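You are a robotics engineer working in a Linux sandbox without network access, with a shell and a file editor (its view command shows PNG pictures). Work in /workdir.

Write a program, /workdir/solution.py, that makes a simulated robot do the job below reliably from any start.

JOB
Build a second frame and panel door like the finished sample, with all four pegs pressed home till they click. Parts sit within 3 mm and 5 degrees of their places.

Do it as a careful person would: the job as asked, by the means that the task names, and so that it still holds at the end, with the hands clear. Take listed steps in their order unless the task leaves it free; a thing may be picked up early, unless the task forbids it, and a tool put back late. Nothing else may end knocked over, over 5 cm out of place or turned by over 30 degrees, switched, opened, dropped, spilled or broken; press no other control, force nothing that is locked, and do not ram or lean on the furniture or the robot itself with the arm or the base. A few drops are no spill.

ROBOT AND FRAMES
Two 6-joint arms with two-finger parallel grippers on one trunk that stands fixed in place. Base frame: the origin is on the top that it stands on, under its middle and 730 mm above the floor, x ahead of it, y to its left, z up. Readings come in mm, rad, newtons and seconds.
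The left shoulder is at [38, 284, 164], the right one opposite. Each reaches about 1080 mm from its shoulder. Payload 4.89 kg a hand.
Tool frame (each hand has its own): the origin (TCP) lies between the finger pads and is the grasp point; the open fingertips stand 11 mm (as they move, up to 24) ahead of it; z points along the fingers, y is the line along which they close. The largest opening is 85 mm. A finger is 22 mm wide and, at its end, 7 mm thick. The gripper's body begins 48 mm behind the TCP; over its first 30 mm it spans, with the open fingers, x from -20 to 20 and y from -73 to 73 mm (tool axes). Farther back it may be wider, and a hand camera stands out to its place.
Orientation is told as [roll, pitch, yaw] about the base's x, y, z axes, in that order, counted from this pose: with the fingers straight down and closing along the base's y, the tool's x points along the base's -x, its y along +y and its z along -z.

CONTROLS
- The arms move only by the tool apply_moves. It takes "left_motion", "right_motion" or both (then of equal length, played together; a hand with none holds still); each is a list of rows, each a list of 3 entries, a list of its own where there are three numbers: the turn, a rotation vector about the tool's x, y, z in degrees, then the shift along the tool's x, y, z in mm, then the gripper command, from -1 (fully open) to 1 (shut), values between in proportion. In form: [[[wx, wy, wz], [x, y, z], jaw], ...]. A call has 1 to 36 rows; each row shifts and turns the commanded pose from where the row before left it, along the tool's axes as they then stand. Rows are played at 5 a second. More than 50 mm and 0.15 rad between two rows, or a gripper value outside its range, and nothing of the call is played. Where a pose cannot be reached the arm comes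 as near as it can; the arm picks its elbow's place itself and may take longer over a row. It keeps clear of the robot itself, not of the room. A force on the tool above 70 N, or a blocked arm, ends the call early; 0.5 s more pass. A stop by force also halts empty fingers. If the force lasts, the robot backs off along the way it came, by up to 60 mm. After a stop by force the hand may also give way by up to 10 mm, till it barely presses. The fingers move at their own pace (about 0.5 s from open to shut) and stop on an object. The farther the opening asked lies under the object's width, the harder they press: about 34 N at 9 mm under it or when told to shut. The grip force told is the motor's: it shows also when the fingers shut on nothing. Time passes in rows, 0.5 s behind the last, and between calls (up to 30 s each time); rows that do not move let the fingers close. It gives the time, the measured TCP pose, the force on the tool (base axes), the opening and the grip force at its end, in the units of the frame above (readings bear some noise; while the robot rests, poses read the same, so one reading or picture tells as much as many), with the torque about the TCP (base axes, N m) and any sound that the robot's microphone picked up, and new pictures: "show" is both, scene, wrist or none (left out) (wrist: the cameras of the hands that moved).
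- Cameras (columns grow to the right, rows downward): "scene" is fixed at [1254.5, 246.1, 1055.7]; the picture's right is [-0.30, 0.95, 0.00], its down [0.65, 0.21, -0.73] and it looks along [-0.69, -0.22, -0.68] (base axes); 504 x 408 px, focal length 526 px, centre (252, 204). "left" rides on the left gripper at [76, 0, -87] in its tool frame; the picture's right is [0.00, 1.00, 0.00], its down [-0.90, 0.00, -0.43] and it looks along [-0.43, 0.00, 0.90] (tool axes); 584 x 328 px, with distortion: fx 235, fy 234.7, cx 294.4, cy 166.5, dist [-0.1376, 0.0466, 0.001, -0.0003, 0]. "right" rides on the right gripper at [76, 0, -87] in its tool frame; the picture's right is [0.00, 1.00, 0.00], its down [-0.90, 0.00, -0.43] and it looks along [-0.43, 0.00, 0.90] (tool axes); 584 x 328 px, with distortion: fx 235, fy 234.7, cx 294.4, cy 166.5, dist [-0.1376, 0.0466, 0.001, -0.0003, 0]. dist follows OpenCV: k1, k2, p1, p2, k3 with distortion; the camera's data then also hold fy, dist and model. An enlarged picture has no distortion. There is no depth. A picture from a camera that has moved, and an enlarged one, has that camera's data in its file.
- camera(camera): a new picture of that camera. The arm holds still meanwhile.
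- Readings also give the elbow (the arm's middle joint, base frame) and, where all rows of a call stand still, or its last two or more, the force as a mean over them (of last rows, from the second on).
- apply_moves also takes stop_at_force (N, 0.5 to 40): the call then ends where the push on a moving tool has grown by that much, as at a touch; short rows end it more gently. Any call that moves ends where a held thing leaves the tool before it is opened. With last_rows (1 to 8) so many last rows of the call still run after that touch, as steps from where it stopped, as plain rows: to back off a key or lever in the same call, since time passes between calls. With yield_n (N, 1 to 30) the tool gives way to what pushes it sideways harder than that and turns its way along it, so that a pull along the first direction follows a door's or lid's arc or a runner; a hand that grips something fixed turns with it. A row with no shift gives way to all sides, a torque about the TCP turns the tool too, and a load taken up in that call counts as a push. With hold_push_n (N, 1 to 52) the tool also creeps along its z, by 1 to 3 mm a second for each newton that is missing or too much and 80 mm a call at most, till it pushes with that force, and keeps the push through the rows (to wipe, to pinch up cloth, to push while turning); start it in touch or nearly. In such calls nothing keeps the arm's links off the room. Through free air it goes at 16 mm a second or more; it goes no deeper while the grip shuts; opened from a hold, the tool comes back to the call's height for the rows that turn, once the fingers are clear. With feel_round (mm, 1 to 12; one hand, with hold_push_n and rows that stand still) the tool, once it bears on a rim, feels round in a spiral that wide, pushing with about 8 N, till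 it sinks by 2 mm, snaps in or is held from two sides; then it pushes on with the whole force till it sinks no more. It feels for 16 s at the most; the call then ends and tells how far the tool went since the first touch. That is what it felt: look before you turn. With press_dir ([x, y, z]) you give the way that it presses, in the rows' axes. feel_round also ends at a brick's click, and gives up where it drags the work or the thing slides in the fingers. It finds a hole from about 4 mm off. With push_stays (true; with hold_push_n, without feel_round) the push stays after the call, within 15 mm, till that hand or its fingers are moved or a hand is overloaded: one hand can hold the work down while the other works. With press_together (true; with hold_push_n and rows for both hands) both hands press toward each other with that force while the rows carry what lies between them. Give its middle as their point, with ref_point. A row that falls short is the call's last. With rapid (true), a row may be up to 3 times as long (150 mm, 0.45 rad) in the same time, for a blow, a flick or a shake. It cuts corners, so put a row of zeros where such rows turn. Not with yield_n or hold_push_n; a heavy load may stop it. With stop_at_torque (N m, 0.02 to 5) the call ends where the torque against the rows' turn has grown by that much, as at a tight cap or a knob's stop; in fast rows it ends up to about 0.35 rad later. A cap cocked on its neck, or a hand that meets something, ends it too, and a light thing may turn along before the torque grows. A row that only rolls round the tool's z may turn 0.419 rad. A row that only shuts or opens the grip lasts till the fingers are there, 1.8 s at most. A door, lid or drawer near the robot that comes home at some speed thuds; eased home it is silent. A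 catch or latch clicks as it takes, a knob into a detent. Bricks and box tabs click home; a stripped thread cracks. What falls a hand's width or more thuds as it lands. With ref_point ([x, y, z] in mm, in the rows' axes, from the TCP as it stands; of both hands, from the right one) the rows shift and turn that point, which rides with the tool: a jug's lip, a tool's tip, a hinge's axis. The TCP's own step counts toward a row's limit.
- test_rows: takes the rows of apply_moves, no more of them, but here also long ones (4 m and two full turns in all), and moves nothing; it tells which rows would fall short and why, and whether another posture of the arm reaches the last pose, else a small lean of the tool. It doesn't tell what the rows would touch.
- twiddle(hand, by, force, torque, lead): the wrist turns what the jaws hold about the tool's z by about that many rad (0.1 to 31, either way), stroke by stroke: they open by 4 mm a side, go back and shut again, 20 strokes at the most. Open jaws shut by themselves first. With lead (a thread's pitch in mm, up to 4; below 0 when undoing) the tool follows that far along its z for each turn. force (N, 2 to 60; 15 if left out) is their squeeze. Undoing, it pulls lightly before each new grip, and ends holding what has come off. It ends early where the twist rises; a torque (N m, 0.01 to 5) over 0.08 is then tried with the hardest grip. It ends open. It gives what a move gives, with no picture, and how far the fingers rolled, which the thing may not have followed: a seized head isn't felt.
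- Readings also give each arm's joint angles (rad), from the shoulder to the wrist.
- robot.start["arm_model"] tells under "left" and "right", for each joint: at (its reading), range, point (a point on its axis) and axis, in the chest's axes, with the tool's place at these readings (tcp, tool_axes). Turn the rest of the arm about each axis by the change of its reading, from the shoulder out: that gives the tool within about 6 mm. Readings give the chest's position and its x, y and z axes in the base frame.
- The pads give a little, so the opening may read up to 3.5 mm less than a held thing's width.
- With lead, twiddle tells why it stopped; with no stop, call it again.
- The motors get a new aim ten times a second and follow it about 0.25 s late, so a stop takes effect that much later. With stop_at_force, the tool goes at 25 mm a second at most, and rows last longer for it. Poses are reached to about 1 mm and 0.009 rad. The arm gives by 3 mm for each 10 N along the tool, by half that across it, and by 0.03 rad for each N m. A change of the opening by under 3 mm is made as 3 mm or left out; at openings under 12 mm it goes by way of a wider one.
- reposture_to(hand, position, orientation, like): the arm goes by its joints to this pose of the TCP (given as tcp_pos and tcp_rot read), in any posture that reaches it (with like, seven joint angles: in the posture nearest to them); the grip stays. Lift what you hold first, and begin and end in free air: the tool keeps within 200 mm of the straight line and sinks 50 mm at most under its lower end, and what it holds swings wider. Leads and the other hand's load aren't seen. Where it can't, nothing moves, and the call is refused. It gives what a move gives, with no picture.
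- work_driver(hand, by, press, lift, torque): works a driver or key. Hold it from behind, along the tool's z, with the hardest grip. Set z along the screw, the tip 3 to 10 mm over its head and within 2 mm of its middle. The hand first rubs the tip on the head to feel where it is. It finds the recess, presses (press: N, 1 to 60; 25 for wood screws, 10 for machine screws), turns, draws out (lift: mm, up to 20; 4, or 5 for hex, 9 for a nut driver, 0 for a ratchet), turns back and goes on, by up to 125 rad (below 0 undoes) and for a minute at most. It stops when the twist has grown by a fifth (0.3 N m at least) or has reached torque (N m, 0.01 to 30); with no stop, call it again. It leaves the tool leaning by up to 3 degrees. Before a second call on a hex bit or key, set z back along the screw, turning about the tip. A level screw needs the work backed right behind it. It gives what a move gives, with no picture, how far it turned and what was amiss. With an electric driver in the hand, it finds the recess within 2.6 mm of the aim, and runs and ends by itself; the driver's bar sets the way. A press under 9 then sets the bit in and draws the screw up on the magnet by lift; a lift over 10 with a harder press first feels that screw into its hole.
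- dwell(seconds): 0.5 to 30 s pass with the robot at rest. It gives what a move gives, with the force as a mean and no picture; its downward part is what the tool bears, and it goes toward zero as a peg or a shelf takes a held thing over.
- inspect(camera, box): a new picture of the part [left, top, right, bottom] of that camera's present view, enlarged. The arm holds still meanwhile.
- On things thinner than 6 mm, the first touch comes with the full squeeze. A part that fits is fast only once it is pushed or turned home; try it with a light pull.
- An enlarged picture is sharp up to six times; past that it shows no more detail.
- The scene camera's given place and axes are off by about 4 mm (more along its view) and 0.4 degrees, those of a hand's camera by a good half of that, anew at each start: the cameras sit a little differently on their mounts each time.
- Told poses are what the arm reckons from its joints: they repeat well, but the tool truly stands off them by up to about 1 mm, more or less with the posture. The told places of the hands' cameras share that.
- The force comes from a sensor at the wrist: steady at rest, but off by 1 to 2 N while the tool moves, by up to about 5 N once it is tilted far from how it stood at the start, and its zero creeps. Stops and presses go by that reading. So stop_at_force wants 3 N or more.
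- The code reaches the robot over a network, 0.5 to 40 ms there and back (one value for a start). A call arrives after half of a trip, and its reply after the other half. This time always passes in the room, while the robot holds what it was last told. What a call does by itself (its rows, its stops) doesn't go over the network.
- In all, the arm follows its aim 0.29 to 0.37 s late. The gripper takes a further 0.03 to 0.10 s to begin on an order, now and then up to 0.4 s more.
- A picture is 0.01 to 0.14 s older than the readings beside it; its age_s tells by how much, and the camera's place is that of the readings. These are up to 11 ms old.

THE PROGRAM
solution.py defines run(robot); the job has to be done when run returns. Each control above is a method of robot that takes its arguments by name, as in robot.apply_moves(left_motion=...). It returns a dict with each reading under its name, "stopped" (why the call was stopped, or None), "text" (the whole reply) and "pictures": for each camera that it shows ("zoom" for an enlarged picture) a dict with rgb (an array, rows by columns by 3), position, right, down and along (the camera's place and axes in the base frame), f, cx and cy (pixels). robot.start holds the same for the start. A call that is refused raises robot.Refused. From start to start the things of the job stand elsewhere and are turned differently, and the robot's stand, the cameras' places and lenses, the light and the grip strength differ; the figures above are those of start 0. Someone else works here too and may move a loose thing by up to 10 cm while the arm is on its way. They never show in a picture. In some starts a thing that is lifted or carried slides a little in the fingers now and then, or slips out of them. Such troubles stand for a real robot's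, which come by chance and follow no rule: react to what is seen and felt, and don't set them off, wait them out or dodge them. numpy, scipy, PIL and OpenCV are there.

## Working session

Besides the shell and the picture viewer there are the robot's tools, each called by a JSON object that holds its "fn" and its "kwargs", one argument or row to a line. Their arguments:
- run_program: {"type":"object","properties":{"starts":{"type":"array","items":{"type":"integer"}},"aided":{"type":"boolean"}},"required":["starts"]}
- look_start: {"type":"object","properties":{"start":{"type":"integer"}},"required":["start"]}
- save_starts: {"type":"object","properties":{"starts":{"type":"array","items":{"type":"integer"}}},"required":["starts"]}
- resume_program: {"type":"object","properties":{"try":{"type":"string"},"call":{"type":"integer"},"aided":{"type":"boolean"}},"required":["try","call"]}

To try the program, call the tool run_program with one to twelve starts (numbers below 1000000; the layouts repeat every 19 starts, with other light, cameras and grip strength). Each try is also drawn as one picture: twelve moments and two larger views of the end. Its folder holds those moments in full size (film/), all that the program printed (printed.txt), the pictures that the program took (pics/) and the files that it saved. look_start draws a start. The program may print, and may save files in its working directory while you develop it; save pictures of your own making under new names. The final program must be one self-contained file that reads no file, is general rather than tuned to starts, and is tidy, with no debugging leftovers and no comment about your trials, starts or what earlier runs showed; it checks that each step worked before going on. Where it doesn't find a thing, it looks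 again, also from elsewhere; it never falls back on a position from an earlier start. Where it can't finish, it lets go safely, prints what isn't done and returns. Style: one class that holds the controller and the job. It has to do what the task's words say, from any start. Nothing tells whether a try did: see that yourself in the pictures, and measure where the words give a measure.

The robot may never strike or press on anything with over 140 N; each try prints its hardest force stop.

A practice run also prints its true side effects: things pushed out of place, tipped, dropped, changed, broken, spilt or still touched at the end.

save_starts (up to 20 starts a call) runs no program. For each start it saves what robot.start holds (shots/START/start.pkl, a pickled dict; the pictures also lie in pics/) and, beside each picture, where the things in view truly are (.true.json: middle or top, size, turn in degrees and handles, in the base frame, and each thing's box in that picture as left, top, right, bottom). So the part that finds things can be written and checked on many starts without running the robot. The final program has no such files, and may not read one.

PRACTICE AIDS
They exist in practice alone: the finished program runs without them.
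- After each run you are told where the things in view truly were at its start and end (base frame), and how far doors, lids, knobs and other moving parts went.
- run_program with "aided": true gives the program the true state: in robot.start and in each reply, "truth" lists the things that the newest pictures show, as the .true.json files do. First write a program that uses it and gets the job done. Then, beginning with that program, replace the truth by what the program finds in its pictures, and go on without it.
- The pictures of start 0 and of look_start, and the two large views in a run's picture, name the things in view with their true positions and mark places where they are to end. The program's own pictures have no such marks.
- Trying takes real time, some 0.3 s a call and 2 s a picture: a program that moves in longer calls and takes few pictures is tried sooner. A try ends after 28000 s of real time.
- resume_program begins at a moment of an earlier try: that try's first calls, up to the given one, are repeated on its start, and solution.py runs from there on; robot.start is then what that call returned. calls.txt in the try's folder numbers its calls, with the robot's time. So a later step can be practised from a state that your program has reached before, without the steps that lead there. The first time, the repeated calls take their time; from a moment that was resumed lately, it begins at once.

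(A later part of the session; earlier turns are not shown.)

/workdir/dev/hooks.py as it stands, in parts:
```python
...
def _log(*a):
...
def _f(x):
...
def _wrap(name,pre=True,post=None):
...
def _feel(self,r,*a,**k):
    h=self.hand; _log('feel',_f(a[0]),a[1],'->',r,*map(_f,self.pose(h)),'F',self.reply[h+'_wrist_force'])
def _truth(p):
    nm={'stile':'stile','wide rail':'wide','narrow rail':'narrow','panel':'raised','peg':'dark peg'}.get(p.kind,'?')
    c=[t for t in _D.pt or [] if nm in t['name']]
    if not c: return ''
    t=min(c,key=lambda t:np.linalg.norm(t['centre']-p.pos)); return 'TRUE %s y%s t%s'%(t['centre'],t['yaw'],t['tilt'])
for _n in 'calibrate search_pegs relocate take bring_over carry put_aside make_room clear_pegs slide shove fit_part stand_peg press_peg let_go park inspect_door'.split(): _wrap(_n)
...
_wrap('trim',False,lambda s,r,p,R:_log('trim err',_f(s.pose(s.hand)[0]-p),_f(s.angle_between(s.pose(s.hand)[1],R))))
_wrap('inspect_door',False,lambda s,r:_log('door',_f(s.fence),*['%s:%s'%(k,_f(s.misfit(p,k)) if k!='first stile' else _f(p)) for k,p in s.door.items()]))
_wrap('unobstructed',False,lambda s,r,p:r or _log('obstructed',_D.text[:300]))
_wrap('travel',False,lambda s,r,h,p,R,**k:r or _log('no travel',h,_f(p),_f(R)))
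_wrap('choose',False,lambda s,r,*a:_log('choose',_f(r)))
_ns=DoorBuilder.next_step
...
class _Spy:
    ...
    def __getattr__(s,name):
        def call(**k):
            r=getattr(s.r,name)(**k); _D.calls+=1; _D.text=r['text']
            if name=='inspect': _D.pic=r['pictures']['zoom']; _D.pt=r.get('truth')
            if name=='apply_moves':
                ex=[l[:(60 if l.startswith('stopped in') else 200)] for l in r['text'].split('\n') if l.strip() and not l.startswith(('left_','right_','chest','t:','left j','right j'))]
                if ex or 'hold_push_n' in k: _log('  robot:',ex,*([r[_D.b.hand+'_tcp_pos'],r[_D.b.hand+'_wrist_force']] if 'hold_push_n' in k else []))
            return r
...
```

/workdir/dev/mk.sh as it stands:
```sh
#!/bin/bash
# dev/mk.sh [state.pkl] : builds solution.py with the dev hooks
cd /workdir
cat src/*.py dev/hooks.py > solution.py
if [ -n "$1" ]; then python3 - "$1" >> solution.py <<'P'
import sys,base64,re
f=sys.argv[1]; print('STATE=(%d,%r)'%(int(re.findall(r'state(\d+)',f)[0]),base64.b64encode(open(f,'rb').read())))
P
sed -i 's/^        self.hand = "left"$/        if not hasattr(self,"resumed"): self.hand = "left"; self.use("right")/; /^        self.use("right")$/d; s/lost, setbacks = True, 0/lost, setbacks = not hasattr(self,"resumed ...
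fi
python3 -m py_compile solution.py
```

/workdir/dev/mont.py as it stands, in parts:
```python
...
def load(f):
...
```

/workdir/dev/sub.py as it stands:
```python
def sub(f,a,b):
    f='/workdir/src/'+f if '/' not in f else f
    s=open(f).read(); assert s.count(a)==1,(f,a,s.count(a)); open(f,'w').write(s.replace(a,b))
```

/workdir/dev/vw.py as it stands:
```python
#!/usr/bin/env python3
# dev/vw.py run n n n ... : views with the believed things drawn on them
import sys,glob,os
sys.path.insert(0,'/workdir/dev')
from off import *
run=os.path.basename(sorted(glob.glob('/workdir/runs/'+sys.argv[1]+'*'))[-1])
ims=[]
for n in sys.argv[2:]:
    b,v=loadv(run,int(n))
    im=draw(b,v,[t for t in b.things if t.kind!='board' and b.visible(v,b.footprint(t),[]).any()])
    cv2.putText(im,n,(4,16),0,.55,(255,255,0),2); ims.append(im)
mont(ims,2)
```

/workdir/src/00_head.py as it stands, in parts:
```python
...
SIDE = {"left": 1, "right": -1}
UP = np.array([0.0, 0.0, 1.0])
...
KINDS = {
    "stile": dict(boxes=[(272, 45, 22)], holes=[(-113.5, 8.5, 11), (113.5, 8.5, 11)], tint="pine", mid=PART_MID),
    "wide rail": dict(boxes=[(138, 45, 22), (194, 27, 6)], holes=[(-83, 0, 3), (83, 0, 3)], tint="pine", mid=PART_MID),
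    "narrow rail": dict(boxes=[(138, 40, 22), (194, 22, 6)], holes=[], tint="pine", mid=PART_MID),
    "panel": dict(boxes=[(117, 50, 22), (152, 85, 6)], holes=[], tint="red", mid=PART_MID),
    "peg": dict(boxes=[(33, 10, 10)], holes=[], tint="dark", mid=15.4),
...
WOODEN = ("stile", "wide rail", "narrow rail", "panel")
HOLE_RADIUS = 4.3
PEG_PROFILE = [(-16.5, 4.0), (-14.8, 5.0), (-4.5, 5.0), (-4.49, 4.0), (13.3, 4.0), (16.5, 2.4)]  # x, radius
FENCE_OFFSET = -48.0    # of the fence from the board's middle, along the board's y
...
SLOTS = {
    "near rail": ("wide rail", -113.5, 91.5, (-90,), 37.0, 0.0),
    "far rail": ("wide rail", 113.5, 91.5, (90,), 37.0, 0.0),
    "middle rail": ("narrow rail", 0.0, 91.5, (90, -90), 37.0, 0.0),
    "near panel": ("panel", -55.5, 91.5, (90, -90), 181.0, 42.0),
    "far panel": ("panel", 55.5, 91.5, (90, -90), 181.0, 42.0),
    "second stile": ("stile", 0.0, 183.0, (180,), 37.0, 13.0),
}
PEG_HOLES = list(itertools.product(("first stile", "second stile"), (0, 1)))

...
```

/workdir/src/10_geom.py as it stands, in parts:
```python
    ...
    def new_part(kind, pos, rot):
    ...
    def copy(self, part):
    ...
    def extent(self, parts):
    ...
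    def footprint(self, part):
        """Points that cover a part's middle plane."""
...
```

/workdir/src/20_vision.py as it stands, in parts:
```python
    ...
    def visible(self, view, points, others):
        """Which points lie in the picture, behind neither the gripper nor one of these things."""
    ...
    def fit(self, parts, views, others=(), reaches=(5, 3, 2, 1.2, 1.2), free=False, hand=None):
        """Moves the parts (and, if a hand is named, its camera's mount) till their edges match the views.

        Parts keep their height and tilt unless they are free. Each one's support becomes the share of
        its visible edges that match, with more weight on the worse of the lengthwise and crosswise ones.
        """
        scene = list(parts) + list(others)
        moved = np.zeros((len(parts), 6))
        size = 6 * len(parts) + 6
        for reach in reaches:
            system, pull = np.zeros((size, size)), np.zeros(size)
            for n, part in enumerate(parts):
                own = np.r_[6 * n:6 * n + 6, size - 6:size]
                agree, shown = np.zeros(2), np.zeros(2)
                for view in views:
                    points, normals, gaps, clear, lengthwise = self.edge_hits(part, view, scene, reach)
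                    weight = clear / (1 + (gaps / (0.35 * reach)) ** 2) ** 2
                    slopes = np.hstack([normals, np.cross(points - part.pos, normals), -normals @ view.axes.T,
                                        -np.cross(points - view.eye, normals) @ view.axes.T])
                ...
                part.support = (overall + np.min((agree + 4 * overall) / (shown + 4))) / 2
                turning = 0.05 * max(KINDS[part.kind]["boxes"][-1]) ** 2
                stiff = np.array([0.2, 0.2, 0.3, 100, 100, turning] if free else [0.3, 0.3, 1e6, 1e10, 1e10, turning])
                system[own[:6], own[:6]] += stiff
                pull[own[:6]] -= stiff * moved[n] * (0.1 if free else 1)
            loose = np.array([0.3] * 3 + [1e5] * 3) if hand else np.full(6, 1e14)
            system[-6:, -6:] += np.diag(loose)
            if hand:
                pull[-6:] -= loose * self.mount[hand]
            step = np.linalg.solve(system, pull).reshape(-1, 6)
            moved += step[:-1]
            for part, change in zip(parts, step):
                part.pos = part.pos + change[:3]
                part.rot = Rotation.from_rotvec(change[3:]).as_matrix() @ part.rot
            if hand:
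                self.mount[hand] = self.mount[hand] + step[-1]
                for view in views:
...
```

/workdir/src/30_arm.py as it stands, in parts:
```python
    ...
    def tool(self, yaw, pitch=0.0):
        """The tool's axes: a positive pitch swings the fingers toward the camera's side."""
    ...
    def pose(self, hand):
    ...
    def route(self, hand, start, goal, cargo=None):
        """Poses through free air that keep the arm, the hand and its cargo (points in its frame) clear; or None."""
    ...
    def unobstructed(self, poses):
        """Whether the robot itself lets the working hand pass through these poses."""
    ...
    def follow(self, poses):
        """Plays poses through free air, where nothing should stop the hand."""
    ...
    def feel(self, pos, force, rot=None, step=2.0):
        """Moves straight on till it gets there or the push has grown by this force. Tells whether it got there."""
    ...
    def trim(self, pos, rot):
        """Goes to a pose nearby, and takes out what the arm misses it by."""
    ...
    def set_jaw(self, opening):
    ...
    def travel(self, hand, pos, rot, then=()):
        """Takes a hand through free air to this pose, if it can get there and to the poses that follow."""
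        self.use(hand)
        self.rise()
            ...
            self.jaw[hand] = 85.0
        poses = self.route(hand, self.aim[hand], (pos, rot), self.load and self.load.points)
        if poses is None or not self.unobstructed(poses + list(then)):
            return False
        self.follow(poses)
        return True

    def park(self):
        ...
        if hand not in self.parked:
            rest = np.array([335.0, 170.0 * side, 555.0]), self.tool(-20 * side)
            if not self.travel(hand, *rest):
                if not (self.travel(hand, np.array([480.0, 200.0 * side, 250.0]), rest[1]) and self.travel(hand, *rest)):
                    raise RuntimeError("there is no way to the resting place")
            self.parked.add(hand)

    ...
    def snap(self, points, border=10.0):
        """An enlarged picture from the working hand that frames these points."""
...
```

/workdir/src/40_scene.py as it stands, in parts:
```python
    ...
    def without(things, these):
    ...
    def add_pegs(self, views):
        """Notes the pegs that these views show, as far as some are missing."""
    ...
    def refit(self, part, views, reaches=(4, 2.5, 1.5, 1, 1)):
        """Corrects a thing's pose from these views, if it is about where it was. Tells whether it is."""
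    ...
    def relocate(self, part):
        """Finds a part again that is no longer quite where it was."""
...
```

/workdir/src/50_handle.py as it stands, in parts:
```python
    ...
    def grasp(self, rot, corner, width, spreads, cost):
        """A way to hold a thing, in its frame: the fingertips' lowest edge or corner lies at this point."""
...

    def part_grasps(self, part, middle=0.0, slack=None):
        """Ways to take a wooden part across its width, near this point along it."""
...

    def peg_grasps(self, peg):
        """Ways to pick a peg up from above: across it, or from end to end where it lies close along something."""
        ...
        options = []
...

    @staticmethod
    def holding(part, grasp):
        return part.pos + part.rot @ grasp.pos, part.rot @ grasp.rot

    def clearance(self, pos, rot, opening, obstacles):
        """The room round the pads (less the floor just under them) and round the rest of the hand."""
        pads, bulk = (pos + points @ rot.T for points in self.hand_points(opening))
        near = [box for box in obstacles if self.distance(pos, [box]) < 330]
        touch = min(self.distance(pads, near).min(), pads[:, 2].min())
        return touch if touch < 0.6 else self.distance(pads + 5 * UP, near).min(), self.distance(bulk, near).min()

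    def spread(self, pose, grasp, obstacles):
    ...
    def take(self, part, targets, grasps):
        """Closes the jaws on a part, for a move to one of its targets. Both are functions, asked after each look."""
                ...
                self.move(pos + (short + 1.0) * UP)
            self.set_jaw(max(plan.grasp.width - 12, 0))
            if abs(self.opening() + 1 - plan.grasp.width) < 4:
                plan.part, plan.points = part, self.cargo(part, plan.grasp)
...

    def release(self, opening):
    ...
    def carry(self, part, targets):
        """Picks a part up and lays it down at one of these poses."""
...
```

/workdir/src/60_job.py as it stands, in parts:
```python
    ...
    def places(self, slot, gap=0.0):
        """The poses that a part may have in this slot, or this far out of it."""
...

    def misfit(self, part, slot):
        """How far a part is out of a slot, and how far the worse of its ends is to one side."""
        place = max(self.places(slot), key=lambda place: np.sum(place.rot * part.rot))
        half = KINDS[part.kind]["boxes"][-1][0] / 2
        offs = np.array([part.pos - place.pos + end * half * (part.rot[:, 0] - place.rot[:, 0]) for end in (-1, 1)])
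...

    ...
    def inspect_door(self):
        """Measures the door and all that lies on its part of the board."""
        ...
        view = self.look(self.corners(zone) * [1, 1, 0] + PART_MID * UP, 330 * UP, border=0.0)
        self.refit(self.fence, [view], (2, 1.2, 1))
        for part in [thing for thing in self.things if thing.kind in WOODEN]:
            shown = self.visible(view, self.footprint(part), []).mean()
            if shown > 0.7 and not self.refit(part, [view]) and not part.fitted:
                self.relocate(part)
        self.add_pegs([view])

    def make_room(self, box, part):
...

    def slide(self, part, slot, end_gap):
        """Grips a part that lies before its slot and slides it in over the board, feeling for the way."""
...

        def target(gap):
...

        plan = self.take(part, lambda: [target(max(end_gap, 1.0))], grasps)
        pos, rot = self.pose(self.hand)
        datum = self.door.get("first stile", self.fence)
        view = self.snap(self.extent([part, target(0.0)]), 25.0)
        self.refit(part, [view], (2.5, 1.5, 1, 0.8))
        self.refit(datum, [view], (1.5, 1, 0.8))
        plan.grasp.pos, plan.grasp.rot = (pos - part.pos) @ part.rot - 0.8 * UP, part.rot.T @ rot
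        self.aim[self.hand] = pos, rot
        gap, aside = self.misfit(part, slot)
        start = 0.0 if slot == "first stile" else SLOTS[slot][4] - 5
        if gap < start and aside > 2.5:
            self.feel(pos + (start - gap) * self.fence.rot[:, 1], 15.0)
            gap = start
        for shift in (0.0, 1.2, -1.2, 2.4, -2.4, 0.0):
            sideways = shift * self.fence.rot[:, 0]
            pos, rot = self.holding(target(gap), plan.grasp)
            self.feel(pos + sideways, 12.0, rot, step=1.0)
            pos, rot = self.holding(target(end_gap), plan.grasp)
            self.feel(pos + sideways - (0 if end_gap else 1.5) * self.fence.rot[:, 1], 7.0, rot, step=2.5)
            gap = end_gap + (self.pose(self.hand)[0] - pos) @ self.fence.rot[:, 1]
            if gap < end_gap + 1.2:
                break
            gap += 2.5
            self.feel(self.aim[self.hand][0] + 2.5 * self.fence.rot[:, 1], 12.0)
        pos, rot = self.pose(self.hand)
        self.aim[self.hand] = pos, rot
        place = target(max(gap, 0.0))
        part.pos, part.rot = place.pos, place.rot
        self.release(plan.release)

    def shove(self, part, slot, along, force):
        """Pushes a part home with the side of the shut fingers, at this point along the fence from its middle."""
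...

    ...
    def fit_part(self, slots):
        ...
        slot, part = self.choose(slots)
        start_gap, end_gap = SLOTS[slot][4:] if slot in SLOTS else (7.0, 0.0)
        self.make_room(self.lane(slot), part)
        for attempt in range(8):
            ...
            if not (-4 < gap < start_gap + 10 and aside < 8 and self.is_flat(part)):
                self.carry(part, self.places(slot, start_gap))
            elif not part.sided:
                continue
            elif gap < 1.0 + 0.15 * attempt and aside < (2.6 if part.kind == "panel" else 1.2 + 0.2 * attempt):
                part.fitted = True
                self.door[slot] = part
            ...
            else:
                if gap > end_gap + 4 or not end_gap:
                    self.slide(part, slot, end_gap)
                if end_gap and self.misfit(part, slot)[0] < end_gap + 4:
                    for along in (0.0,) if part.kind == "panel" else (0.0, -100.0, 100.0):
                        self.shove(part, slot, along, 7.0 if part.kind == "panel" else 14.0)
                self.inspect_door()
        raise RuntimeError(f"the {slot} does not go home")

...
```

```bash
cd /workdir && python3 - <<'E'
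import sys; sys.path.insert(0,'dev')
from sub import sub
sub('20_vision.py','''        size = 6 * len(parts) + 6
''','''        size = 6 * len(parts) + 6
        first_mount = self.mount[hand] if hand else None
''')
sub('20_vision.py','''pull[-6:] -= loose * self.mount[hand]''','''pull[-6:] -= loose * (self.mount[hand] - first_mount)''')
sub('30_arm.py','''        poses = self.route(hand, self.aim[hand], (pos, rot), self.load and self.load.points)
        if poses is None or not self.unobstructed(poses + list(then)):
            return False
        self.follow(poses)
        return True
''','''        start, cargo = self.aim[hand], self.load and self.load.points
        hub = np.array([430.0, 90.0 * SIDE[hand], 150.0])
        for stops in ([], [(hub, rot)], [(hub, start[1])]):
            stops = [start, *stops, (pos, rot)]
            legs = [self.route(hand, first, second, cargo) for first, second in zip(stops, stops[1:])]
            if None not in legs and self.unobstructed(sum(legs, []) + list(then)):
                self.follow(sum(legs, []))
                return True
        return False
''')
sub('30_arm.py','''            rest = np.array([335.0, 170.0 * side, 555.0]), self.tool(-20 * side)
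            if not self.travel(hand, *rest):
                if not (self.travel(hand, np.array([480.0, 200.0 * side, 250.0]), rest[1]) and self.travel(hand, *rest)):
                    raise RuntimeError("there is no way to the resting place")
''','''            if not self.travel(hand, np.array([335.0, 170.0 * side, 555.0]), self.tool(-20 * side)):
                raise RuntimeError("there is no way to the resting place")
''')
sub('60_job.py','''        self.refit(self.fence, [view], (2, 1.2, 1))
        for part in [thing for thing in self.things if thing.kind in WOODEN]:
            shown = self.visible(view, self.footprint(part), []).mean()
            if shown > 0.7 and not self.refit(part, [view]) and not part.fitted:
                self.relocate(part)
        self.add_pegs([view])
''','''        shown = [thing for thing in self.things if thing.kind in WOODEN + ("fence",)
                 and self.visible(view, self.footprint(thing), []).mean() > 0.7]
        matched = [thing for thing in shown if self.refit(thing, [view])]
        if matched:
            mount = self.mount[self.hand]
            self.fit(matched, [view], self.without(self.things, matched), (1.5, 1.2, 1), hand=self.hand)
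            self.mount[self.hand] = mount
        self.add_pegs([view])
        for part in self.without(shown, matched + [self.fence]):
            self.relocate(part)
''')
sub('60_job.py','''        plan = self.take(part, lambda: [target(max(end_gap, 1.0))], grasps)
        pos, rot = self.pose(self.hand)
        datum = self.door.get("first stile", self.fence)
        view = self.snap(self.extent([part, target(0.0)]), 25.0)
        self.refit(part, [view], (2.5, 1.5, 1, 0.8))
        self.refit(datum, [view], (1.5, 1, 0.8))
        plan.grasp.pos, plan.grasp.rot = (pos - part.pos) @ part.rot - 0.8 * UP, part.rot.T @ rot
        self.aim[self.hand] = pos, rot
        gap, aside = self.misfit(part, slot)
        start = 0.0 if slot == "first stile" else SLOTS[slot][4] - 5
        if gap < start and aside > 2.5:
            self.feel(pos + (start - gap) * self.fence.rot[:, 1], 15.0)
            gap = start
        for shift in (0.0, 1.2, -1.2, 2.4, -2.4, 0.0):
            sideways = shift * self.fence.rot[:, 0]
            pos, rot = self.holding(target(gap), plan.grasp)
            self.feel(pos + sideways, 12.0, rot, step=1.0)
            pos, rot = self.holding(target(end_gap), plan.grasp)
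            self.feel(pos + sideways - (0 if end_gap else 1.5) * self.fence.rot[:, 1], 7.0, rot, step=2.5)
            gap = end_gap + (self.pose(self.hand)[0] - pos) @ self.fence.rot[:, 1]
            if gap < end_gap + 1.2:
                break
            gap += 2.5
            self.feel(self.aim[self.hand][0] + 2.5 * self.fence.rot[:, 1], 12.0)
        pos, rot = self.pose(self.hand)
        self.aim[self.hand] = pos, rot
        place = target(max(gap, 0.0))
        part.pos, part.rot = place.pos, place.rot
        self.release(plan.release)
''','''        sideways, outward = self.fence.rot[:, 0], self.fence.rot[:, 1]
        home, seen = target(0.0), self.copy(part)
        plan = self.take(part, lambda: [target(max(end_gap, 1.0))], grasps)
        if np.linalg.norm(part.pos - seen.pos) > 4:
            return self.release(plan.wide)
        home.pos = home.pos + (part.pos - seen.pos) * [1, 1, 0]
        self.refit(part, [self.snap(self.extent([part]), 25.0)], (2.5, 1.5, 1, 0.8))
        pos, rot = self.pose(self.hand)
        gap = (part.pos - home.pos) @ outward
        turn = home.rot @ part.rot.T
        goal, rot = home.pos + turn @ (pos - part.pos), turn @ rot
        goal[2] = pos[2] + np.clip((self.reply[f"{self.hand}_wrist_force"][2] - plan.idle - 0.5) / 7, 0, 0.6)
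        start = 0.0 if slot == "first stile" else SLOTS[slot][4] - 5
        if gap < start and self.misfit(seen, slot)[1] > 2.5:
            self.feel(pos + (start - gap) * outward, 15.0)
            gap = start
        for shift in (0.0, 0.0, 1.0, -1.0, 2.0, -2.0):
            self.trim(goal + shift * sideways + gap * outward, rot)
            self.feel(goal + shift * sideways + (end_gap or -2.0) * outward, 7.0, rot, step=2.5)
            gap = (self.pose(self.hand)[0] - goal) @ outward
            if gap < end_gap + 2:
                break
            gap += 2.5
        self.aim[self.hand] = self.pose(self.hand)
        place = target(max(gap, 0.0))
        part.pos, part.rot = place.pos, place.rot
        return self.release(plan.release)
''')
sub('50_handle.py','''            self.set_jaw(max(plan.grasp.width - 12, 0))
''','''            plan.idle = self.reply[f"{self.hand}_wrist_force"][2]
            self.set_jaw(max(plan.grasp.width - 12, 0))
''')
sub('60_job.py','''                self.carry(part, self.places(slot, start_gap))
            elif not part.sided:
                continue
            elif gap < 1.0 + 0.15 * attempt and aside < (2.6 if part.kind == "panel" else 1.2 + 0.2 * attempt):
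''','''                self.carry(part, self.places(slot, start_gap))
            elif not part.sided:
                continue
            elif gap < 1.6 + 0.15 * attempt and aside < (2.6 if part.kind == "panel" else 1.8 + 0.1 * attempt):
''')
sub('60_job.py','''                        self.shove(part, slot, along, 7.0 if part.kind == "panel" else 14.0)
                self.inspect_door()
''','''                        self.shove(part, slot, along, 7.0 if part.kind == "panel" else 14.0)
            self.inspect_door()
''')
# compact dev log
sub('/workdir/dev/hooks.py',"""_log('feel',_f(a[0]),a[1],'->',r,*map(_f,self.pose(h)),'F',self.reply[h+'_wrist_force'])""","""_log('feel',_f(a[0]),int(a[1]),'ok' if r else 'STOP',_f(self.pose(h)[0]-a[0]),'F',_f(np.array(self.reply[h+'_wrist_force'])))""")
sub('/workdir/dev/hooks.py',"""not l.startswith(('left_',""","""not ('changed by as much' in l) and not l.startswith(('left_',""")
sub('/workdir/dev/hooks.py',"""'TRUE %s y%s t%s'%(t['centre'],t['yaw'],t['tilt'])""","""'d%s y%d'%(_f(p.pos-t['centre']),t['yaw'])+(' t%d'%t['tilt'] if t['tilt'] not in(0,86) else '')""")
sub('/workdir/dev/hooks.py',"""_log('door',_f(s.fence),*['%s:%s'%(k,_f(s.misfit(p,k)) if k!='first stile' else _f(p)) for k,p in s.door.items()]))""","""_log('door',*['%s:%s'%(k[:6],_f(np.array(s.misfit(p,k))) if k!='first stile' else _f(p)+_truth(p)) for k,p in s.door.items()]))
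_wrap('misfit',False,lambda s,r,p,k:_tb.extract_stack()[-3].name=='fit_part' and _log('misfit',k,_f(np.array(r))))""")
E
cat > dev/lg.sh <<'E'
#!/bin/bash
# dev/lg.sh [run [from to]] : compact log; with a call range, all lines of it
d=$(ls -d /workdir/runs/$1* | tail -1)
if [ -n "$2" ]; then awk -v a=$2 -v b=$3 '$1>=a && $1<=b' $d/log.txt | grep -v -E ' relocate <| examine_peg <| take <| bring_over '
else grep -v -E "${X:-zzzz}| snap | relocate <| examine_peg <| take <| trim err| jaw | approach | confirm True| make_room| inspect_door| STEP| bring_over | fit_part | find_groove| no travel| park| let_go| feel .* 5 ok| put_aside" $d/log.txt; fi | sed -E 's/^ *([0-9]+) +[0-9]+ +/\1 /; s/ fn//g; s/ s0.00//g; s/ 22.0 y/ y/g' | cut -c1-${W:-150}
E
dev/mk.sh runs/013_start13/state0107.pkl
```

```text
(no output)
```

{"fn": "resume_program", "kwargs": {
  "try": "013_start13",
  "call": 107,
  "aided": true
}}

```text
start 13: the program ran to its end; ended at 490 s after 239 calls; force stops 0; side effects: none; picture: runs/015_start13/film.png
truly, at the start (base frame, mm): door stile middle [348.0, 498.0, 22.0], turned -90.0 degrees; narrow door rail middle [402.0, -172.0, 22.0], turned 90.0 degrees; wide door rail middle [480.0, -172.0, 22.0], turned 90.0 degrees; wide door rail middle [324.0, -172.0, 22.0], turned -90.0 degrees; raised panel middle [412.0, 368.0, 22.0], turned 90.0 degrees; raised panel middle [215.0, 308.0, 22.0], turned 63.0 degrees; door stile middle [348.0, -18.0, 22.0], turned 90.0 degrees; turned knob middle [225.0, 662.0, 193.0], turned 90.0 degrees; split spindle middle [236.0, 585.0, 82.0], turned 90.0 degrees; panel door parts board middle [360.0, 0.0, 8.0], turned 90.0 degrees; split spindle middle [184.0, 585.0, 82.0], turned -170.0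 degrees; spindle block middle [210.0, 585.0, 11.0], turned 90.0 degrees; spindle middle [225.0, 710.0, 96.0], turned 90.0 degrees
truly, at the end (base frame, mm): door stile middle [344.0, 201.0, 22.0], turned -91.0 degrees; narrow door rail middle [348.0, 74.0, 22.0], turned 90.0 degrees; wide door rail middle [462.0, 74.0, 22.0], turned 89.0 degrees; wide door rail middle [234.0, 74.0, 22.0], turned -90.0 degrees; raised panel middle [404.0, 73.0, 22.0], turned 90.0 degrees; raised panel middle [292.0, 73.0, 22.0], turned 90.0 degrees; dark peg middle [332.0, 371.0, 15.0], turned -104.0 degrees; dark peg middle [197.0, -148.0, 15.0], turned -100.0 degrees; dark peg middle [267.0, -163.0, 15.0], turned -115.0 degrees; dark peg middle [313.0, 416.0, 15.0], turned -103.0 degrees; door stile middle [347.0, -18.0, 22.0], turned 90.0 degrees
Setback: there is no way to take a stile
Not done: second stile, 4 of the pegs
real 255 s, calls 346, pics 54
```

```bash
cd /workdir && dev/lg.sh
```

```text
108 choose (middle rail <narrow rail 404.2 -174.2 y-89.8 s0.99>)
108 misfit middle rail [-246.7 54.9]
108 carry <narrow rail 404.2 -174.2 y-89.8 s0.99> (<narrow rail 348.3 109.3 y90.2> <narrow rail 348.3 109.3 y-89.8>)
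120 load slid 0.76 [-0.5 -0.3 16.6] R(-0.1,-0.2)
127 door first :<stile 348.7 -19.1 y0.2 s0.93>d[0.7 -1.1 0.0] y90
127 misfit middle rail [37.4 0.4]
127 slide <narrow rail 348.6 109.7 y-89.8 s1.00> middle rail 0.00
141 feel [348.5 40.8 38.7] 7 STOP [-0.6 1.9 -0.1] F [0.9 0.3 -0.4]
145 door first :<stile 348.2 -19.2 y0.2 s0.96>d[0.2 -1.2 0.0] y90
145 misfit middle rail [-0.9 0.6]
145 choose (near rail <wide rail 322.9 -171.8 y-89.9 s1.00>)
145 misfit near rail [-244.0 87.9]
147 contrast 0.6206026
150 contrast 0.06704855
150 groove True <wide rail 324.9 -171.7 y-89.8 s1.00> d[0.9 0.3 0.0] y-90
150 misfit near rail [-243.9 89.6]
150 carry <wide rail 324.9 -171.7 y-89.8 s1.00> (<wide rail 234.2 108.9 y-89.8>)
163 load slid 0.98 [17.0 -0.1 15.9] R(-0.0,-0.4)
170 door first :<stile 347.9 -19.2 y0.2 s0.94>d[-0.1 -1.2 0.0] y90 middle:[-1.0 0.9]
170 misfit near rail [36.1 0.1]
170 slide <wide rail 233.8 108.0 y-89.8 s0.94> near rail 0.00
184 feel [233.9 39.9 38.6] 7 STOP [0.1 2.3 -0.3] F [0.0 0.8 -0.1]
188 door first :<stile 348.2 -19.2 y0.4 s0.94>d[0.2 -1.2 0.0] y90 middle:[-0.9 1.1]
188 misfit near rail [1.0 0.5]
188 choose (far rail <wide rail 481.2 -173.2 y-90.0 s0.90>)
188 misfit far rail [-52.5 388.0]
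190 contrast 0.07484913
192 contrast 0.46039772
192 groove True <wide rail 481.1 -171.6 y90.2 s1.00> d[1.1 0.4 0.0] y90
192 misfit far rail [-244.8 19.4]
192 carry <wide rail 481.1 -171.6 y90.2 s1.00> (<wide rail 460.7 110.2 y90.4>)
204 load slid 0.76 [-0.0 -0.1 15.2] R(-0.1,-0.2)
211 door first :<stile 348.1 -18.8 y0.4 s0.92>d[0.1 -0.8 0.0] y90 middle:[-0.9 1.0] near r:[1.0 0.5]
211 misfit far rail [36.9 0.3]
211 slide <wide rail 460.8 110.4 y90.5 s1.00> far rail 0.00
225 feel [460.9 41.4 39.6] 7 ok [-0.3 1.8 -0.1] F [0.1 5.0 1.5]
229 door first :<stile 348.6 -19.2 y0.2 s0.90>d[1.6 -1.2 0.0] y90 middle:[-0.7 0.6] near r:[1.2 1.4]
229 misfit far rail [0.8 0.6]
229 choose (far panel <panel 411.0 368.4 y-89.8>)
229 misfit far panel [295.8 8.6]
229 carry <panel 411.0 368.4 y-89.8> (<panel 402.9 253.5 y90.2> <panel 402.9 253.5 y-89.8>)
241 load slid 1.68 [0.0 -0.0 24.0] R(179.7,-0.5)
243 feel [402.9 253.5 46.3] 5 STOP [0.6 0.5 0.7] F [0.4 0.0 0.5]
248 door first :<stile 348.5 -19.5 y0.2 s0.90>d[1.5 -1.5 0.0] y90 middle:[1.3 0.6] near r:[1.2 1.5] far ra:[0.8 0.8]
248 misfit far panel [182.4 0.4]
248 slide <panel 403.0 254.6 y-89.9 s1.00> far panel 42.00
263 feel [403.7 158.5 47.6] 7 ok [-0.1 -2.1 -0.1] F [0.9 0.5 0.1]
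265 misfit far panel [39.9 0.0]
265 shove <panel 403.4 112.2 y-89.8 s0.96> far panel 0.00 7.00
269 feel [403.2 159.3 38.4] 7 STOP [0.1 0.4 0.1] F [0.3 0.8 0.6]
273 door first :<stile 348.8 -19.3 y0.2 s0.90>d[1.8 -1.3 0.0] y90 middle:[1.4 0.8] near r:[1.2 1.6] far ra:[1.2 2.9]
273 misfit far panel [0.1 0.3]
273 choose (near panel <panel 214.7 306.8 y62.6>)
273 misfit near panel [243.9 112.5]
273 carry <panel 214.7 306.8 y62.6> (<panel 292.1 252.9 y90.2> <panel 292.1 252.9 y-89.8>)
288 load slid 1.21 [-0.2 -0.8 24.2] R(-0.2,0.1)
296 door first :<stile 347.1 -18.8 y-0.0 s0.96>d[0.1 -0.8 0.0] y90 middle:[-0.1 1.1] near r:[-0.1 0.2] far ra:[1.1 3.2] far pa:[-1.3 0.7]
296 misfit near panel [179.5 0.2]
296 slide <panel 292.1 252.2 20.8 y89.9 t0.3 s0.99> near panel 42.00
312 feel [292.3 159.8 46.3] 7 ok [-0.1 -1.4 0.1] F [-1.0 -1.1 2.1]
314 misfit near panel [40.6 0.0]
314 shove <panel 291.7 113.4 y90.0 s0.79> near panel 0.00 7.00
319 feel [291.8 159.8 38.4] 7 ok [0.1 0.1 -0.4] F [-0.5 0.9 -0.4]
323 door first :<stile 346.6 -18.9 y-0.1 s0.91>d[-0.4 -0.9 0.0] y90 middle:[-0.3 1.1] near r:[-0.4 0.3] far ra:[1.4 3.1] far pa:[-1.4 0.7]
323 misfit near panel [-1.2 0.7]
323 choose (second stile <stile 347.6 499.2 y-179.9>)
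323 misfit second stile [335.6 1.1]
323 carry <stile 347.6 499.2 y-179.9> (<stile 347.0 201.1 y179.9>)
338 load slid 1.95 [-34.0 -0.1 16.5] R(179.7,-0.1)
340 feel [380.9 201.1 38.8] 5 STOP [-0.5 -0.8 1.7] F [-0.4 0.0 -0.9]
345 door first :<stile 347.6 -19.7 y0.2 s0.96>d[0.6 -1.7 0.0] y90 middle:[1.4 1.1] near r:[1.1 0.5] far ra:[1.3 4.0] far pa:[0.1 1.2] near p:[0.2 0.4]
345 misfit second stile [38.5 2.5]
345 slide <stile 344.4 200.5 y179.7 s0.96> second stile 13.00
345 !! there is no way to take a stile
```

```bash
cd /workdir && python3 - <<'E'
import sys; sys.path.insert(0,'dev')
from sub import sub
s=open('src/50_handle.py').read()
a=s.index('    def part_grasps'); b=s.index('    def peg_grasps')
s=s[:a]+'''    def cross_grasps(self, along, width, depth, cost=0.0):
        """Ways to grip a part across this width, at this point along it and this far over its middle plane."""
        ways = []
        for yaw, pitch in itertools.product((0, 180), (0, -12, 12, -25, 25)):
            corner = np.array([along + np.sign(pitch) * (11 if yaw else -11), 0, depth])
            ways.append(self.grasp(self.tool(yaw, pitch), corner, width, (22, 14, 8),
                                   cost + abs(pitch) / (4 if depth > 0 else 8)))
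        return ways

    def part_grasps(self, part):
        """Ways to take a wooden part near its middle."""
        length, width, _ = KINDS[part.kind]["boxes"][0]
        return [way for along in np.array([0, -1, 1, -2, 2]) * length / 8
                for way in self.cross_grasps(along, width, GRIP_DEPTH[part.kind], abs(along) / 15)]

'''+s[b:]
open('src/50_handle.py','w').write(s)
sub('00_head.py','''HOLE_RADIUS = 4.3
''','''OVER_TENONS = 4.4       # fingertips this far over a part's middle plane pass over tenons and tongues
GRIP_DEPTH = {"stile": -3.5, "wide rail": -6.0, "narrow rail": -6.0, "panel": OVER_TENONS}
HOLE_RADIUS = 4.3
''')
sub('00_head.py','''(180,), 37.0, 13.0)''','''(180,), 42.0, 13.0)''')
sub('00_head.py','''PEG_HOLES =''','''RAILS = ("near rail", "middle rail", "far rail")
PEG_HOLES =''')
s=open('src/60_job.py').read()
a=s.index('    def slide'); b=s.index('    def shove')
s=s[:a]+'''    def tenon_offsets(self):
        """How far the free end of each rail is to one side of its place."""
        stile = self.door["first stile"]
        ends = [[(self.door[slot].pos + end * self.door[slot].rot[:, 0] - stile.pos) @ stile.rot for end in (-97, 97)]
                for slot in RAILS]
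        return np.array([max(pair, key=lambda end: end[1])[0] - SLOTS[slot][1] for slot, pair in zip(RAILS, ends)])

    def slide_grasps(self, part, slot):
        """Ways to grip a part that keep the fingers out of the door's way."""
        outer = np.sign(part.rot[:, 0] @ self.fence.rot[:, 1])
        widths = [box[1] for box in KINDS[part.kind]["boxes"]]
        if slot in RAILS:
            return (self.cross_grasps(-30 * outer, widths[0], GRIP_DEPTH[part.kind], 9.0 * part.fitted)
                    + self.cross_grasps(92 * outer, widths[1], -4.0, 6.0))
        if part.kind == "panel":
            return self.cross_grasps(45 * outer, widths[0], OVER_TENONS)
        return self.cross_grasps(0.0, widths[0], OVER_TENONS if slot in SLOTS else GRIP_DEPTH[part.kind])

    def slide(self, part, slot):
        """Grips a part that lies before its slot and slides it in over the board, feeling for the way."""
        sideways, outward = self.fence.rot[:, 0], self.fence.rot[:, 1]
        start_gap, end_gap = self.gaps(slot)
        seen, home = self.copy(part), self.nearest_place(part, slot)
        if slot == "first stile":
            home.pos += sideways * np.clip((part.pos - home.pos) @ sideways, -12, 12)
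        elif slot == "second stile":
            home.pos += sideways * self.tenon_offsets().mean()
        end = self.new_part(part.kind, home.pos + max(end_gap, 1.0) * outward, home.rot)
        plan = self.take(part, lambda: [end], lambda: self.slide_grasps(part, slot))
        if np.linalg.norm(part.pos - seen.pos) > 4:
            return self.release(plan.wide)
        home.pos += (part.pos - seen.pos) * [1, 1, 0]
        self.refit(part, [self.snap(self.extent([part]), 25.0)], (2.5, 1.5, 1, 0.8))
        pos, rot = self.pose(self.hand)
        gap = (part.pos - home.pos) @ outward
        turn = home.rot @ part.rot.T
        goal, rot = home.pos + turn @ (pos - part.pos), turn @ rot
        goal[2] = pos[2] + np.clip((self.reply[f"{self.hand}_wrist_force"][2] - plan.idle - 0.5) / 7, 0, 0.6)
        if 8 < gap < start_gap - 5 and self.misfit(seen, slot)[1] > 2.5:
            self.feel(pos + (start_gap - gap) * outward, 15.0)
            gap = start_gap
        for shift in (0.0, 0.0, 1.0, -1.0, 2.0, -2.0):
            self.trim(goal + shift * sideways + gap * outward, rot)
            self.feel(goal + shift * sideways + (end_gap or -2.0) * outward, 7.0, rot, step=2.5)
            gap = (self.pose(self.hand)[0] - goal) @ outward
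            if gap < end_gap + 3:
                break
            gap += 2.5
        else:
            gap = start_gap
            self.feel(goal + gap * outward, 15.0)
        self.aim[self.hand] = self.pose(self.hand)
        part.pos, part.rot = home.pos + max(gap, 0.0) * outward, home.rot
        return self.release(plan.release)

    def square_rails(self):
        """Swings the rails' free ends to where the second stile's mortises will meet them."""
        for _ in range(5):
            offsets = self.tenon_offsets()
            if np.ptp(offsets) < 1.4 and np.abs(offsets).max() < 2:
                return
            slot = RAILS[np.abs(offsets).argmax()]
            self.slide(self.door[slot], slot)
            self.inspect_door()

'''+s[b:]
open('src/60_job.py','w').write(s)
sub('60_job.py','''    def misfit(self, part, slot):
        """How far a part is out of a slot, and how far the worse of its ends is to one side."""
        place = max(self.places(slot), key=lambda place: np.sum(place.rot * part.rot))
''','''    @staticmethod
    def gaps(slot):
        return SLOTS[slot][4:] if slot in SLOTS else (7.0, 0.0)

    def nearest_place(self, part, slot):
        return self.copy(max(self.places(slot), key=lambda place: np.sum(place.rot * part.rot)))

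    def misfit(self, part, slot):
        """How far a part is out of a slot, and how far the worse of its ends is to one side."""
        place = self.nearest_place(part, slot)
''')
sub('60_job.py','''SLOTS[slot][4:] if slot in SLOTS else (7.0, 0.0)
        self.make_room''','''self.gaps(slot)
        self.make_room''')
sub('60_job.py','''                if gap > end_gap + 4 or not end_gap:
                    self.slide(part, slot, end_gap)
''','''                if slot == "second stile" and gap > start_gap - 5:
                    self.square_rails()
                if gap > end_gap + 4 or not end_gap:
                    self.slide(part, slot)
''')
sub('/workdir/dev/hooks.py',"""_wrap('choose',""","""_wrap('tenon_offsets',False,lambda s,r:_log('tenons',_f(r)))
_wrap('choose',""")
E
dev/mk.sh runs/015_start13/state0323.pkl
```

```text
(no output)
```

{"fn": "resume_program", "kwargs": {
  "try": "015_start13",
  "call": 323,
  "aided": true
}}

```text
start 13: the program ran to its end; ended at 513 s after 42 calls; force stops 0; side effects: none; picture: runs/016_start13/film.png
truly, at the start (base frame, mm): door stile middle [348.0, 498.0, 22.0], turned -90.0 degrees; narrow door rail middle [402.0, -172.0, 22.0], turned 90.0 degrees; wide door rail middle [480.0, -172.0, 22.0], turned 90.0 degrees; wide door rail middle [324.0, -172.0, 22.0], turned -90.0 degrees; raised panel middle [412.0, 368.0, 22.0], turned 90.0 degrees; raised panel middle [215.0, 308.0, 22.0], turned 63.0 degrees; door stile middle [348.0, -18.0, 22.0], turned 90.0 degrees; turned knob middle [225.0, 662.0, 193.0], turned 90.0 degrees; split spindle middle [236.0, 585.0, 82.0], turned 90.0 degrees; panel door parts board middle [360.0, 0.0, 8.0], turned 90.0 degrees; split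 spindle middle [184.0, 585.0, 82.0], turned -170.0 degrees; spindle block middle [210.0, 585.0, 11.0], turned 90.0 degrees; spindle middle [225.0, 710.0, 96.0], turned 90.0 degrees
truly, at the end (base frame, mm): door stile middle [346.0, 206.0, 22.0], turned -90.0 degrees; narrow door rail middle [347.0, 74.0, 22.0], turned 90.0 degrees; wide door rail middle [461.0, 73.0, 22.0], turned 90.0 degrees; wide door rail middle [234.0, 74.0, 22.0], turned -90.0 degrees; raised panel middle [403.0, 73.0, 22.0], turned 90.0 degrees; raised panel middle [292.0, 73.0, 22.0], turned 90.0 degrees; dark peg middle [332.0, 371.0, 15.0], turned -104.0 degrees; dark peg middle [197.0, -148.0, 15.0], turned -100.0 degrees; dark peg middle [267.0, -163.0, 15.0], turned -115.0 degrees; dark peg middle [313.0, 416.0, 15.0], turned -103.0 degrees; door stile middle [347.0, -18.0, 22.0], turned 90.0 degrees
Setback: there is no way to take a stile
Not done: second stile, 4 of the pegs
real 253 s, calls 365, pics 9
```

```bash
cd /workdir && dev/lg.sh
```

```text
324 choose (second stile <stile 347.6 499.2 y-179.9>)
324 misfit second stile [335.6 1.1]
324 carry <stile 347.6 499.2 y-179.9> (<stile 347.0 206.1 y179.9>)
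339 load slid 1.56 [-34.0 -0.1 16.6] R(-179.7,-0.0)
346 door first :<stile 347.5 -19.8 y0.2 s0.92>d[0.5 -1.8 0.0] y90 middle:[1.4 1.0] near r:[1.2 0.5] far ra:[1.3 3.9] far pa:[0.1 1.2] near p:[0.2 0.2]
346 misfit second stile [43.1 0.5]
346 tenons [-0.5 1.0 3.9]
346 slide <wide rail 462.8 73.5 y89.1 s1.00> far rail
360 feel [460.1 162.0 42.8] 7 STOP [0.6 3.4 -0.1] F [0.2 0.9 0.8]
364 door first :<stile 347.6 -19.4 y0.2 s0.90>d[0.6 -1.4 0.0] y90 middle:[1.2 0.5] near r:[1.1 0.4] far ra:[0.7 0.9] far pa:[0.3 0.6] near p:[0.1 0.5]
364 tenons [-0.1 0.0 0.9]
364 slide <stile 346.4 206.3 y-179.7 s0.95> second stile
364 tenons [-0.1 0.0 0.9]
364 !! there is no way to take a stile
```

```bash
cd /workdir && python3 - <<'E'
import sys; sys.path.insert(0,'dev')
from sub import sub
sub('00_head.py','''(180,), 42.0, 13.0)''','''(180,), 42.0, 15.0)''')
sub('60_job.py','''        return self.cross_grasps(0.0, widths[0], OVER_TENONS if slot in SLOTS else GRIP_DEPTH[part.kind])
''','''        depth = OVER_TENONS if slot in SLOTS else GRIP_DEPTH[part.kind]
        return [way for along in (0, -55, 55) for way in self.cross_grasps(along, widths[0], depth, abs(along) / 10)]
''')
E
dev/mk.sh runs/015_start13/state0323.pkl
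```

```text
(no output)
```

{"fn": "resume_program", "kwargs": {
  "try": "015_start13",
  "call": 323,
  "aided": true
}}

```text
start 13: the program ran to its end; ended at 645 s after 125 calls; force stops 0; side effects: none; picture: runs/017_start13/film.png
truly, at the start (base frame, mm): door stile middle [348.0, 498.0, 22.0], turned -90.0 degrees; narrow door rail middle [402.0, -172.0, 22.0], turned 90.0 degrees; wide door rail middle [480.0, -172.0, 22.0], turned 90.0 degrees; wide door rail middle [324.0, -172.0, 22.0], turned -90.0 degrees; raised panel middle [412.0, 368.0, 22.0], turned 90.0 degrees; raised panel middle [215.0, 308.0, 22.0], turned 63.0 degrees; door stile middle [348.0, -18.0, 22.0], turned 90.0 degrees; turned knob middle [225.0, 662.0, 193.0], turned 90.0 degrees; split spindle middle [236.0, 585.0, 82.0], turned 90.0 degrees; panel door parts board middle [360.0, 0.0, 8.0], turned 90.0 degrees; split spindle middle [184.0, 585.0, 82.0], turned -170.0 degrees; spindle block middle [210.0, 585.0, 11.0], turned 90.0 degrees; spindle middle [225.0, 710.0, 96.0], turned 90.0 degrees
truly, at the end (base frame, mm): door stile middle [347.0, 165.0, 22.0], turned -90.0 degrees; narrow door rail middle [347.0, 73.0, 22.0], turned 90.0 degrees; wide door rail middle [460.0, 73.0, 22.0], turned 90.0 degrees; wide door rail middle [233.0, 74.0, 22.0], turned -90.0 degrees; raised panel middle [402.0, 73.0, 22.0], turned 90.0 degrees; raised panel middle [291.0, 73.0, 22.0], turned 90.0 degrees; dark peg middle [332.0, 371.0, 15.0], turned -104.0 degrees; dark peg middle [197.0, -148.0, 15.0], turned -100.0 degrees; dark peg middle [267.0, -163.0, 15.0], turned -115.0 degrees; dark peg middle [234.0, -10.0, 30.0], turned 139.0 degrees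; door stile middle [347.0, -18.0, 22.0], turned 90.0 degrees
Setback: the arm fell short
Not done: 4 of the pegs
real 149 s, calls 448, pics 20
```

```bash
cd /workdir && dev/lg.sh
```

```text
324 choose (second stile <stile 347.6 499.2 y-179.9>)
324 misfit second stile [335.6 1.1]
324 carry <stile 347.6 499.2 y-179.9> (<stile 347.0 206.1 y179.9>)
339 load slid 2.93 [-33.8 -0.4 16.6] R(179.8,-0.5)
346 door first :<stile 347.6 -19.3 y0.2 s0.91>d[0.6 -1.3 0.0] y90 middle:[1.3 1.1] near r:[1.1 0.4] far ra:[1.3 4.2] far pa:[0.1 1.3] near p:[0.2 0.4]
346 misfit second stile [44.1 2.8]
346 tenons [-0.4 1.1 4.2]
346 slide <wide rail 462.9 73.8 y89.0 s0.99> far rail
359 feel [460.1 162.3 41.4] 7 STOP [-0.3 2.8 0.1] F [0.5 0.2 0.0]
363 door first :<stile 347.6 -19.3 y0.2 s0.89>d[0.6 -1.3 0.0] y90 middle:[1.3 0.4] near r:[1.1 1.1] far ra:[0.6 0.8] far pa:[0.1 0.3] near p:[0.2 0.3]
363 tenons [-0.6 0.1 -0.4]
363 slide <stile 344.6 206.3 y179.6 s0.95> second stile
363 tenons [-0.6 0.1 -0.4]
377 feel [403.3 178.7 48.8] 7 ok [-0.6 -0.3 -0.2] F [0.3 0.4 -0.9]
379 misfit second stile [14.1 1.3]
379 shove <stile 348.1 177.9 y-179.8 s0.82> second stile 0.00 14.00
383 feel [348.0 191.3 38.4] 14 STOP [0.8 7.0 1.2] F [0.4 1.2 0.1]
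385 shove <stile 348.1 164.7 y-179.8 s0.82> second stile -100.00 14.00
391 feel [248.0 190.8 38.4] 14 STOP [0.3 7.5 -1.2] F [0.1 1.5 -0.8]
393 shove <stile 348.1 164.5 y-179.8 s0.82> second stile 100.00 14.00
398 feel [448.0 191.7 38.4] 14 STOP [-0.2 6.5 0.5] F [-0.1 0.9 -0.3]
403 door first :<stile 345.9 -18.8 y-0.1 s0.82>d[-1.1 -0.8 0.0] y90 middle:[-1.6 0.3] near r:[1.1 0.4] far ra:[-1.7 0.5] far pa:[-1.2 0.3] near p:[-1.
403 misfit second stile [0.0 0.6]
403 stand_peg (first stile 0)
408 examined <peg 312.8 415.9 15.8 y179.6 t3.0 s0.92> d[-0.2 -0.1 0.8] y-103
424 load slid 1.00 [-21.8 0.4 18.6] R(178.6,57.4)
426 load slid 0.23 [-22.0 0.6 18.6] R(178.5,57.2)
431 feel [223.3 6.3 61.5] 4 STOP [-0.2 -0.2 10.7] F [2.8 0.9 -0.6]
436 feel [222.4 7.9 61.5] 4 ok [0.1 -0.0 0.9] F [2.6 0.6 0.3]
439 press_peg (first stile 0) <peg 233.1 -9.5 40.4 y120.0 t90.0 s1.00>
442 feel [233.1 -9.5 64.9] 5 STOP [0.1 0.2 6.3] F [0.3 -0.2 1.5]
443 robot: ['heard: snap'] [233.5, -9.8, 69.6] [-3.1, 4.1, 19.7]
444 robot: [] [233.6, -9.8, 69.4] [-4.1, 5.6, 34.7]
445 robot: [] [233.8, -9.9, 69.2] [-6.5, 8.5, 48.8]
446 !! the arm fell short
```

```bash
cd /workdir && dev/lg.sh 017 408 441; dev/vw.py 017 16 17 18 19 20 13
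```

```text
408 snap 15 right eye [316.0 472.1 192.2] f1032
408 examined <peg 312.8 415.9 15.8 y179.6 t3.0 s0.92> d[-0.2 -0.1 0.8] y-103
408 park
412 approach <plan left g[-23.2 0.0 17.8] w10 wide22 rel22 c3.3> [335.1 415.7 95.0] R(-0.4,57.0)
413 snap 16 left eye [368.3 415.8 204.8] f889
413 confirm True <peg 313.1 416.2 15.8 y-179.9 t3.0 s0.73> d[0.1 0.2 0.8] y-103
415 snap 17 left eye [369.0 416.5 160.9] f736
415 confirm True <peg 314.4 416.1 15.8 y-179.5 t3.0 s1.00> d[1.4 0.1 0.8] y-103
418 trim err [0.4 1.0 0.3] 0.42
419 feel [336.6 416.3 34.7] 5 ok [-0.1 0.9 0.7] F [-2.9 1.6 1.5]
420 jaw 0.00 9.9 F [-2.9, 1.6, 1.3]
424 snap 18 left eye [170.3 99.3 148.8] f961
424 load slid 1.00 [-21.8 0.4 18.6] R(178.6,57.4)
426 snap 19 left eye [168.3 100.7 115.9] f974
426 load slid 0.23 [-22.0 0.6 18.6] R(178.5,57.2)
427 snap 20 left eye [168.3 100.7 116.0] f901
430 trim err [-0.3 -0.1 0.4] 0.44
431 feel [223.3 6.3 61.5] 4 STOP [-0.2 -0.2 10.7] F [2.8 0.9 -0.6]
435 trim err [-0.1 0.4 -0.3] 0.49
436 feel [222.4 7.9 61.5] 4 ok [0.1 -0.0 0.9] F [2.6 0.6 0.3]
437 jaw 22.00 22.1 F [2.3, 0.3, 0.3]
439 press_peg (first stile 0) <peg 233.1 -9.5 40.4 y120.0 t90.0 s1.00>
```

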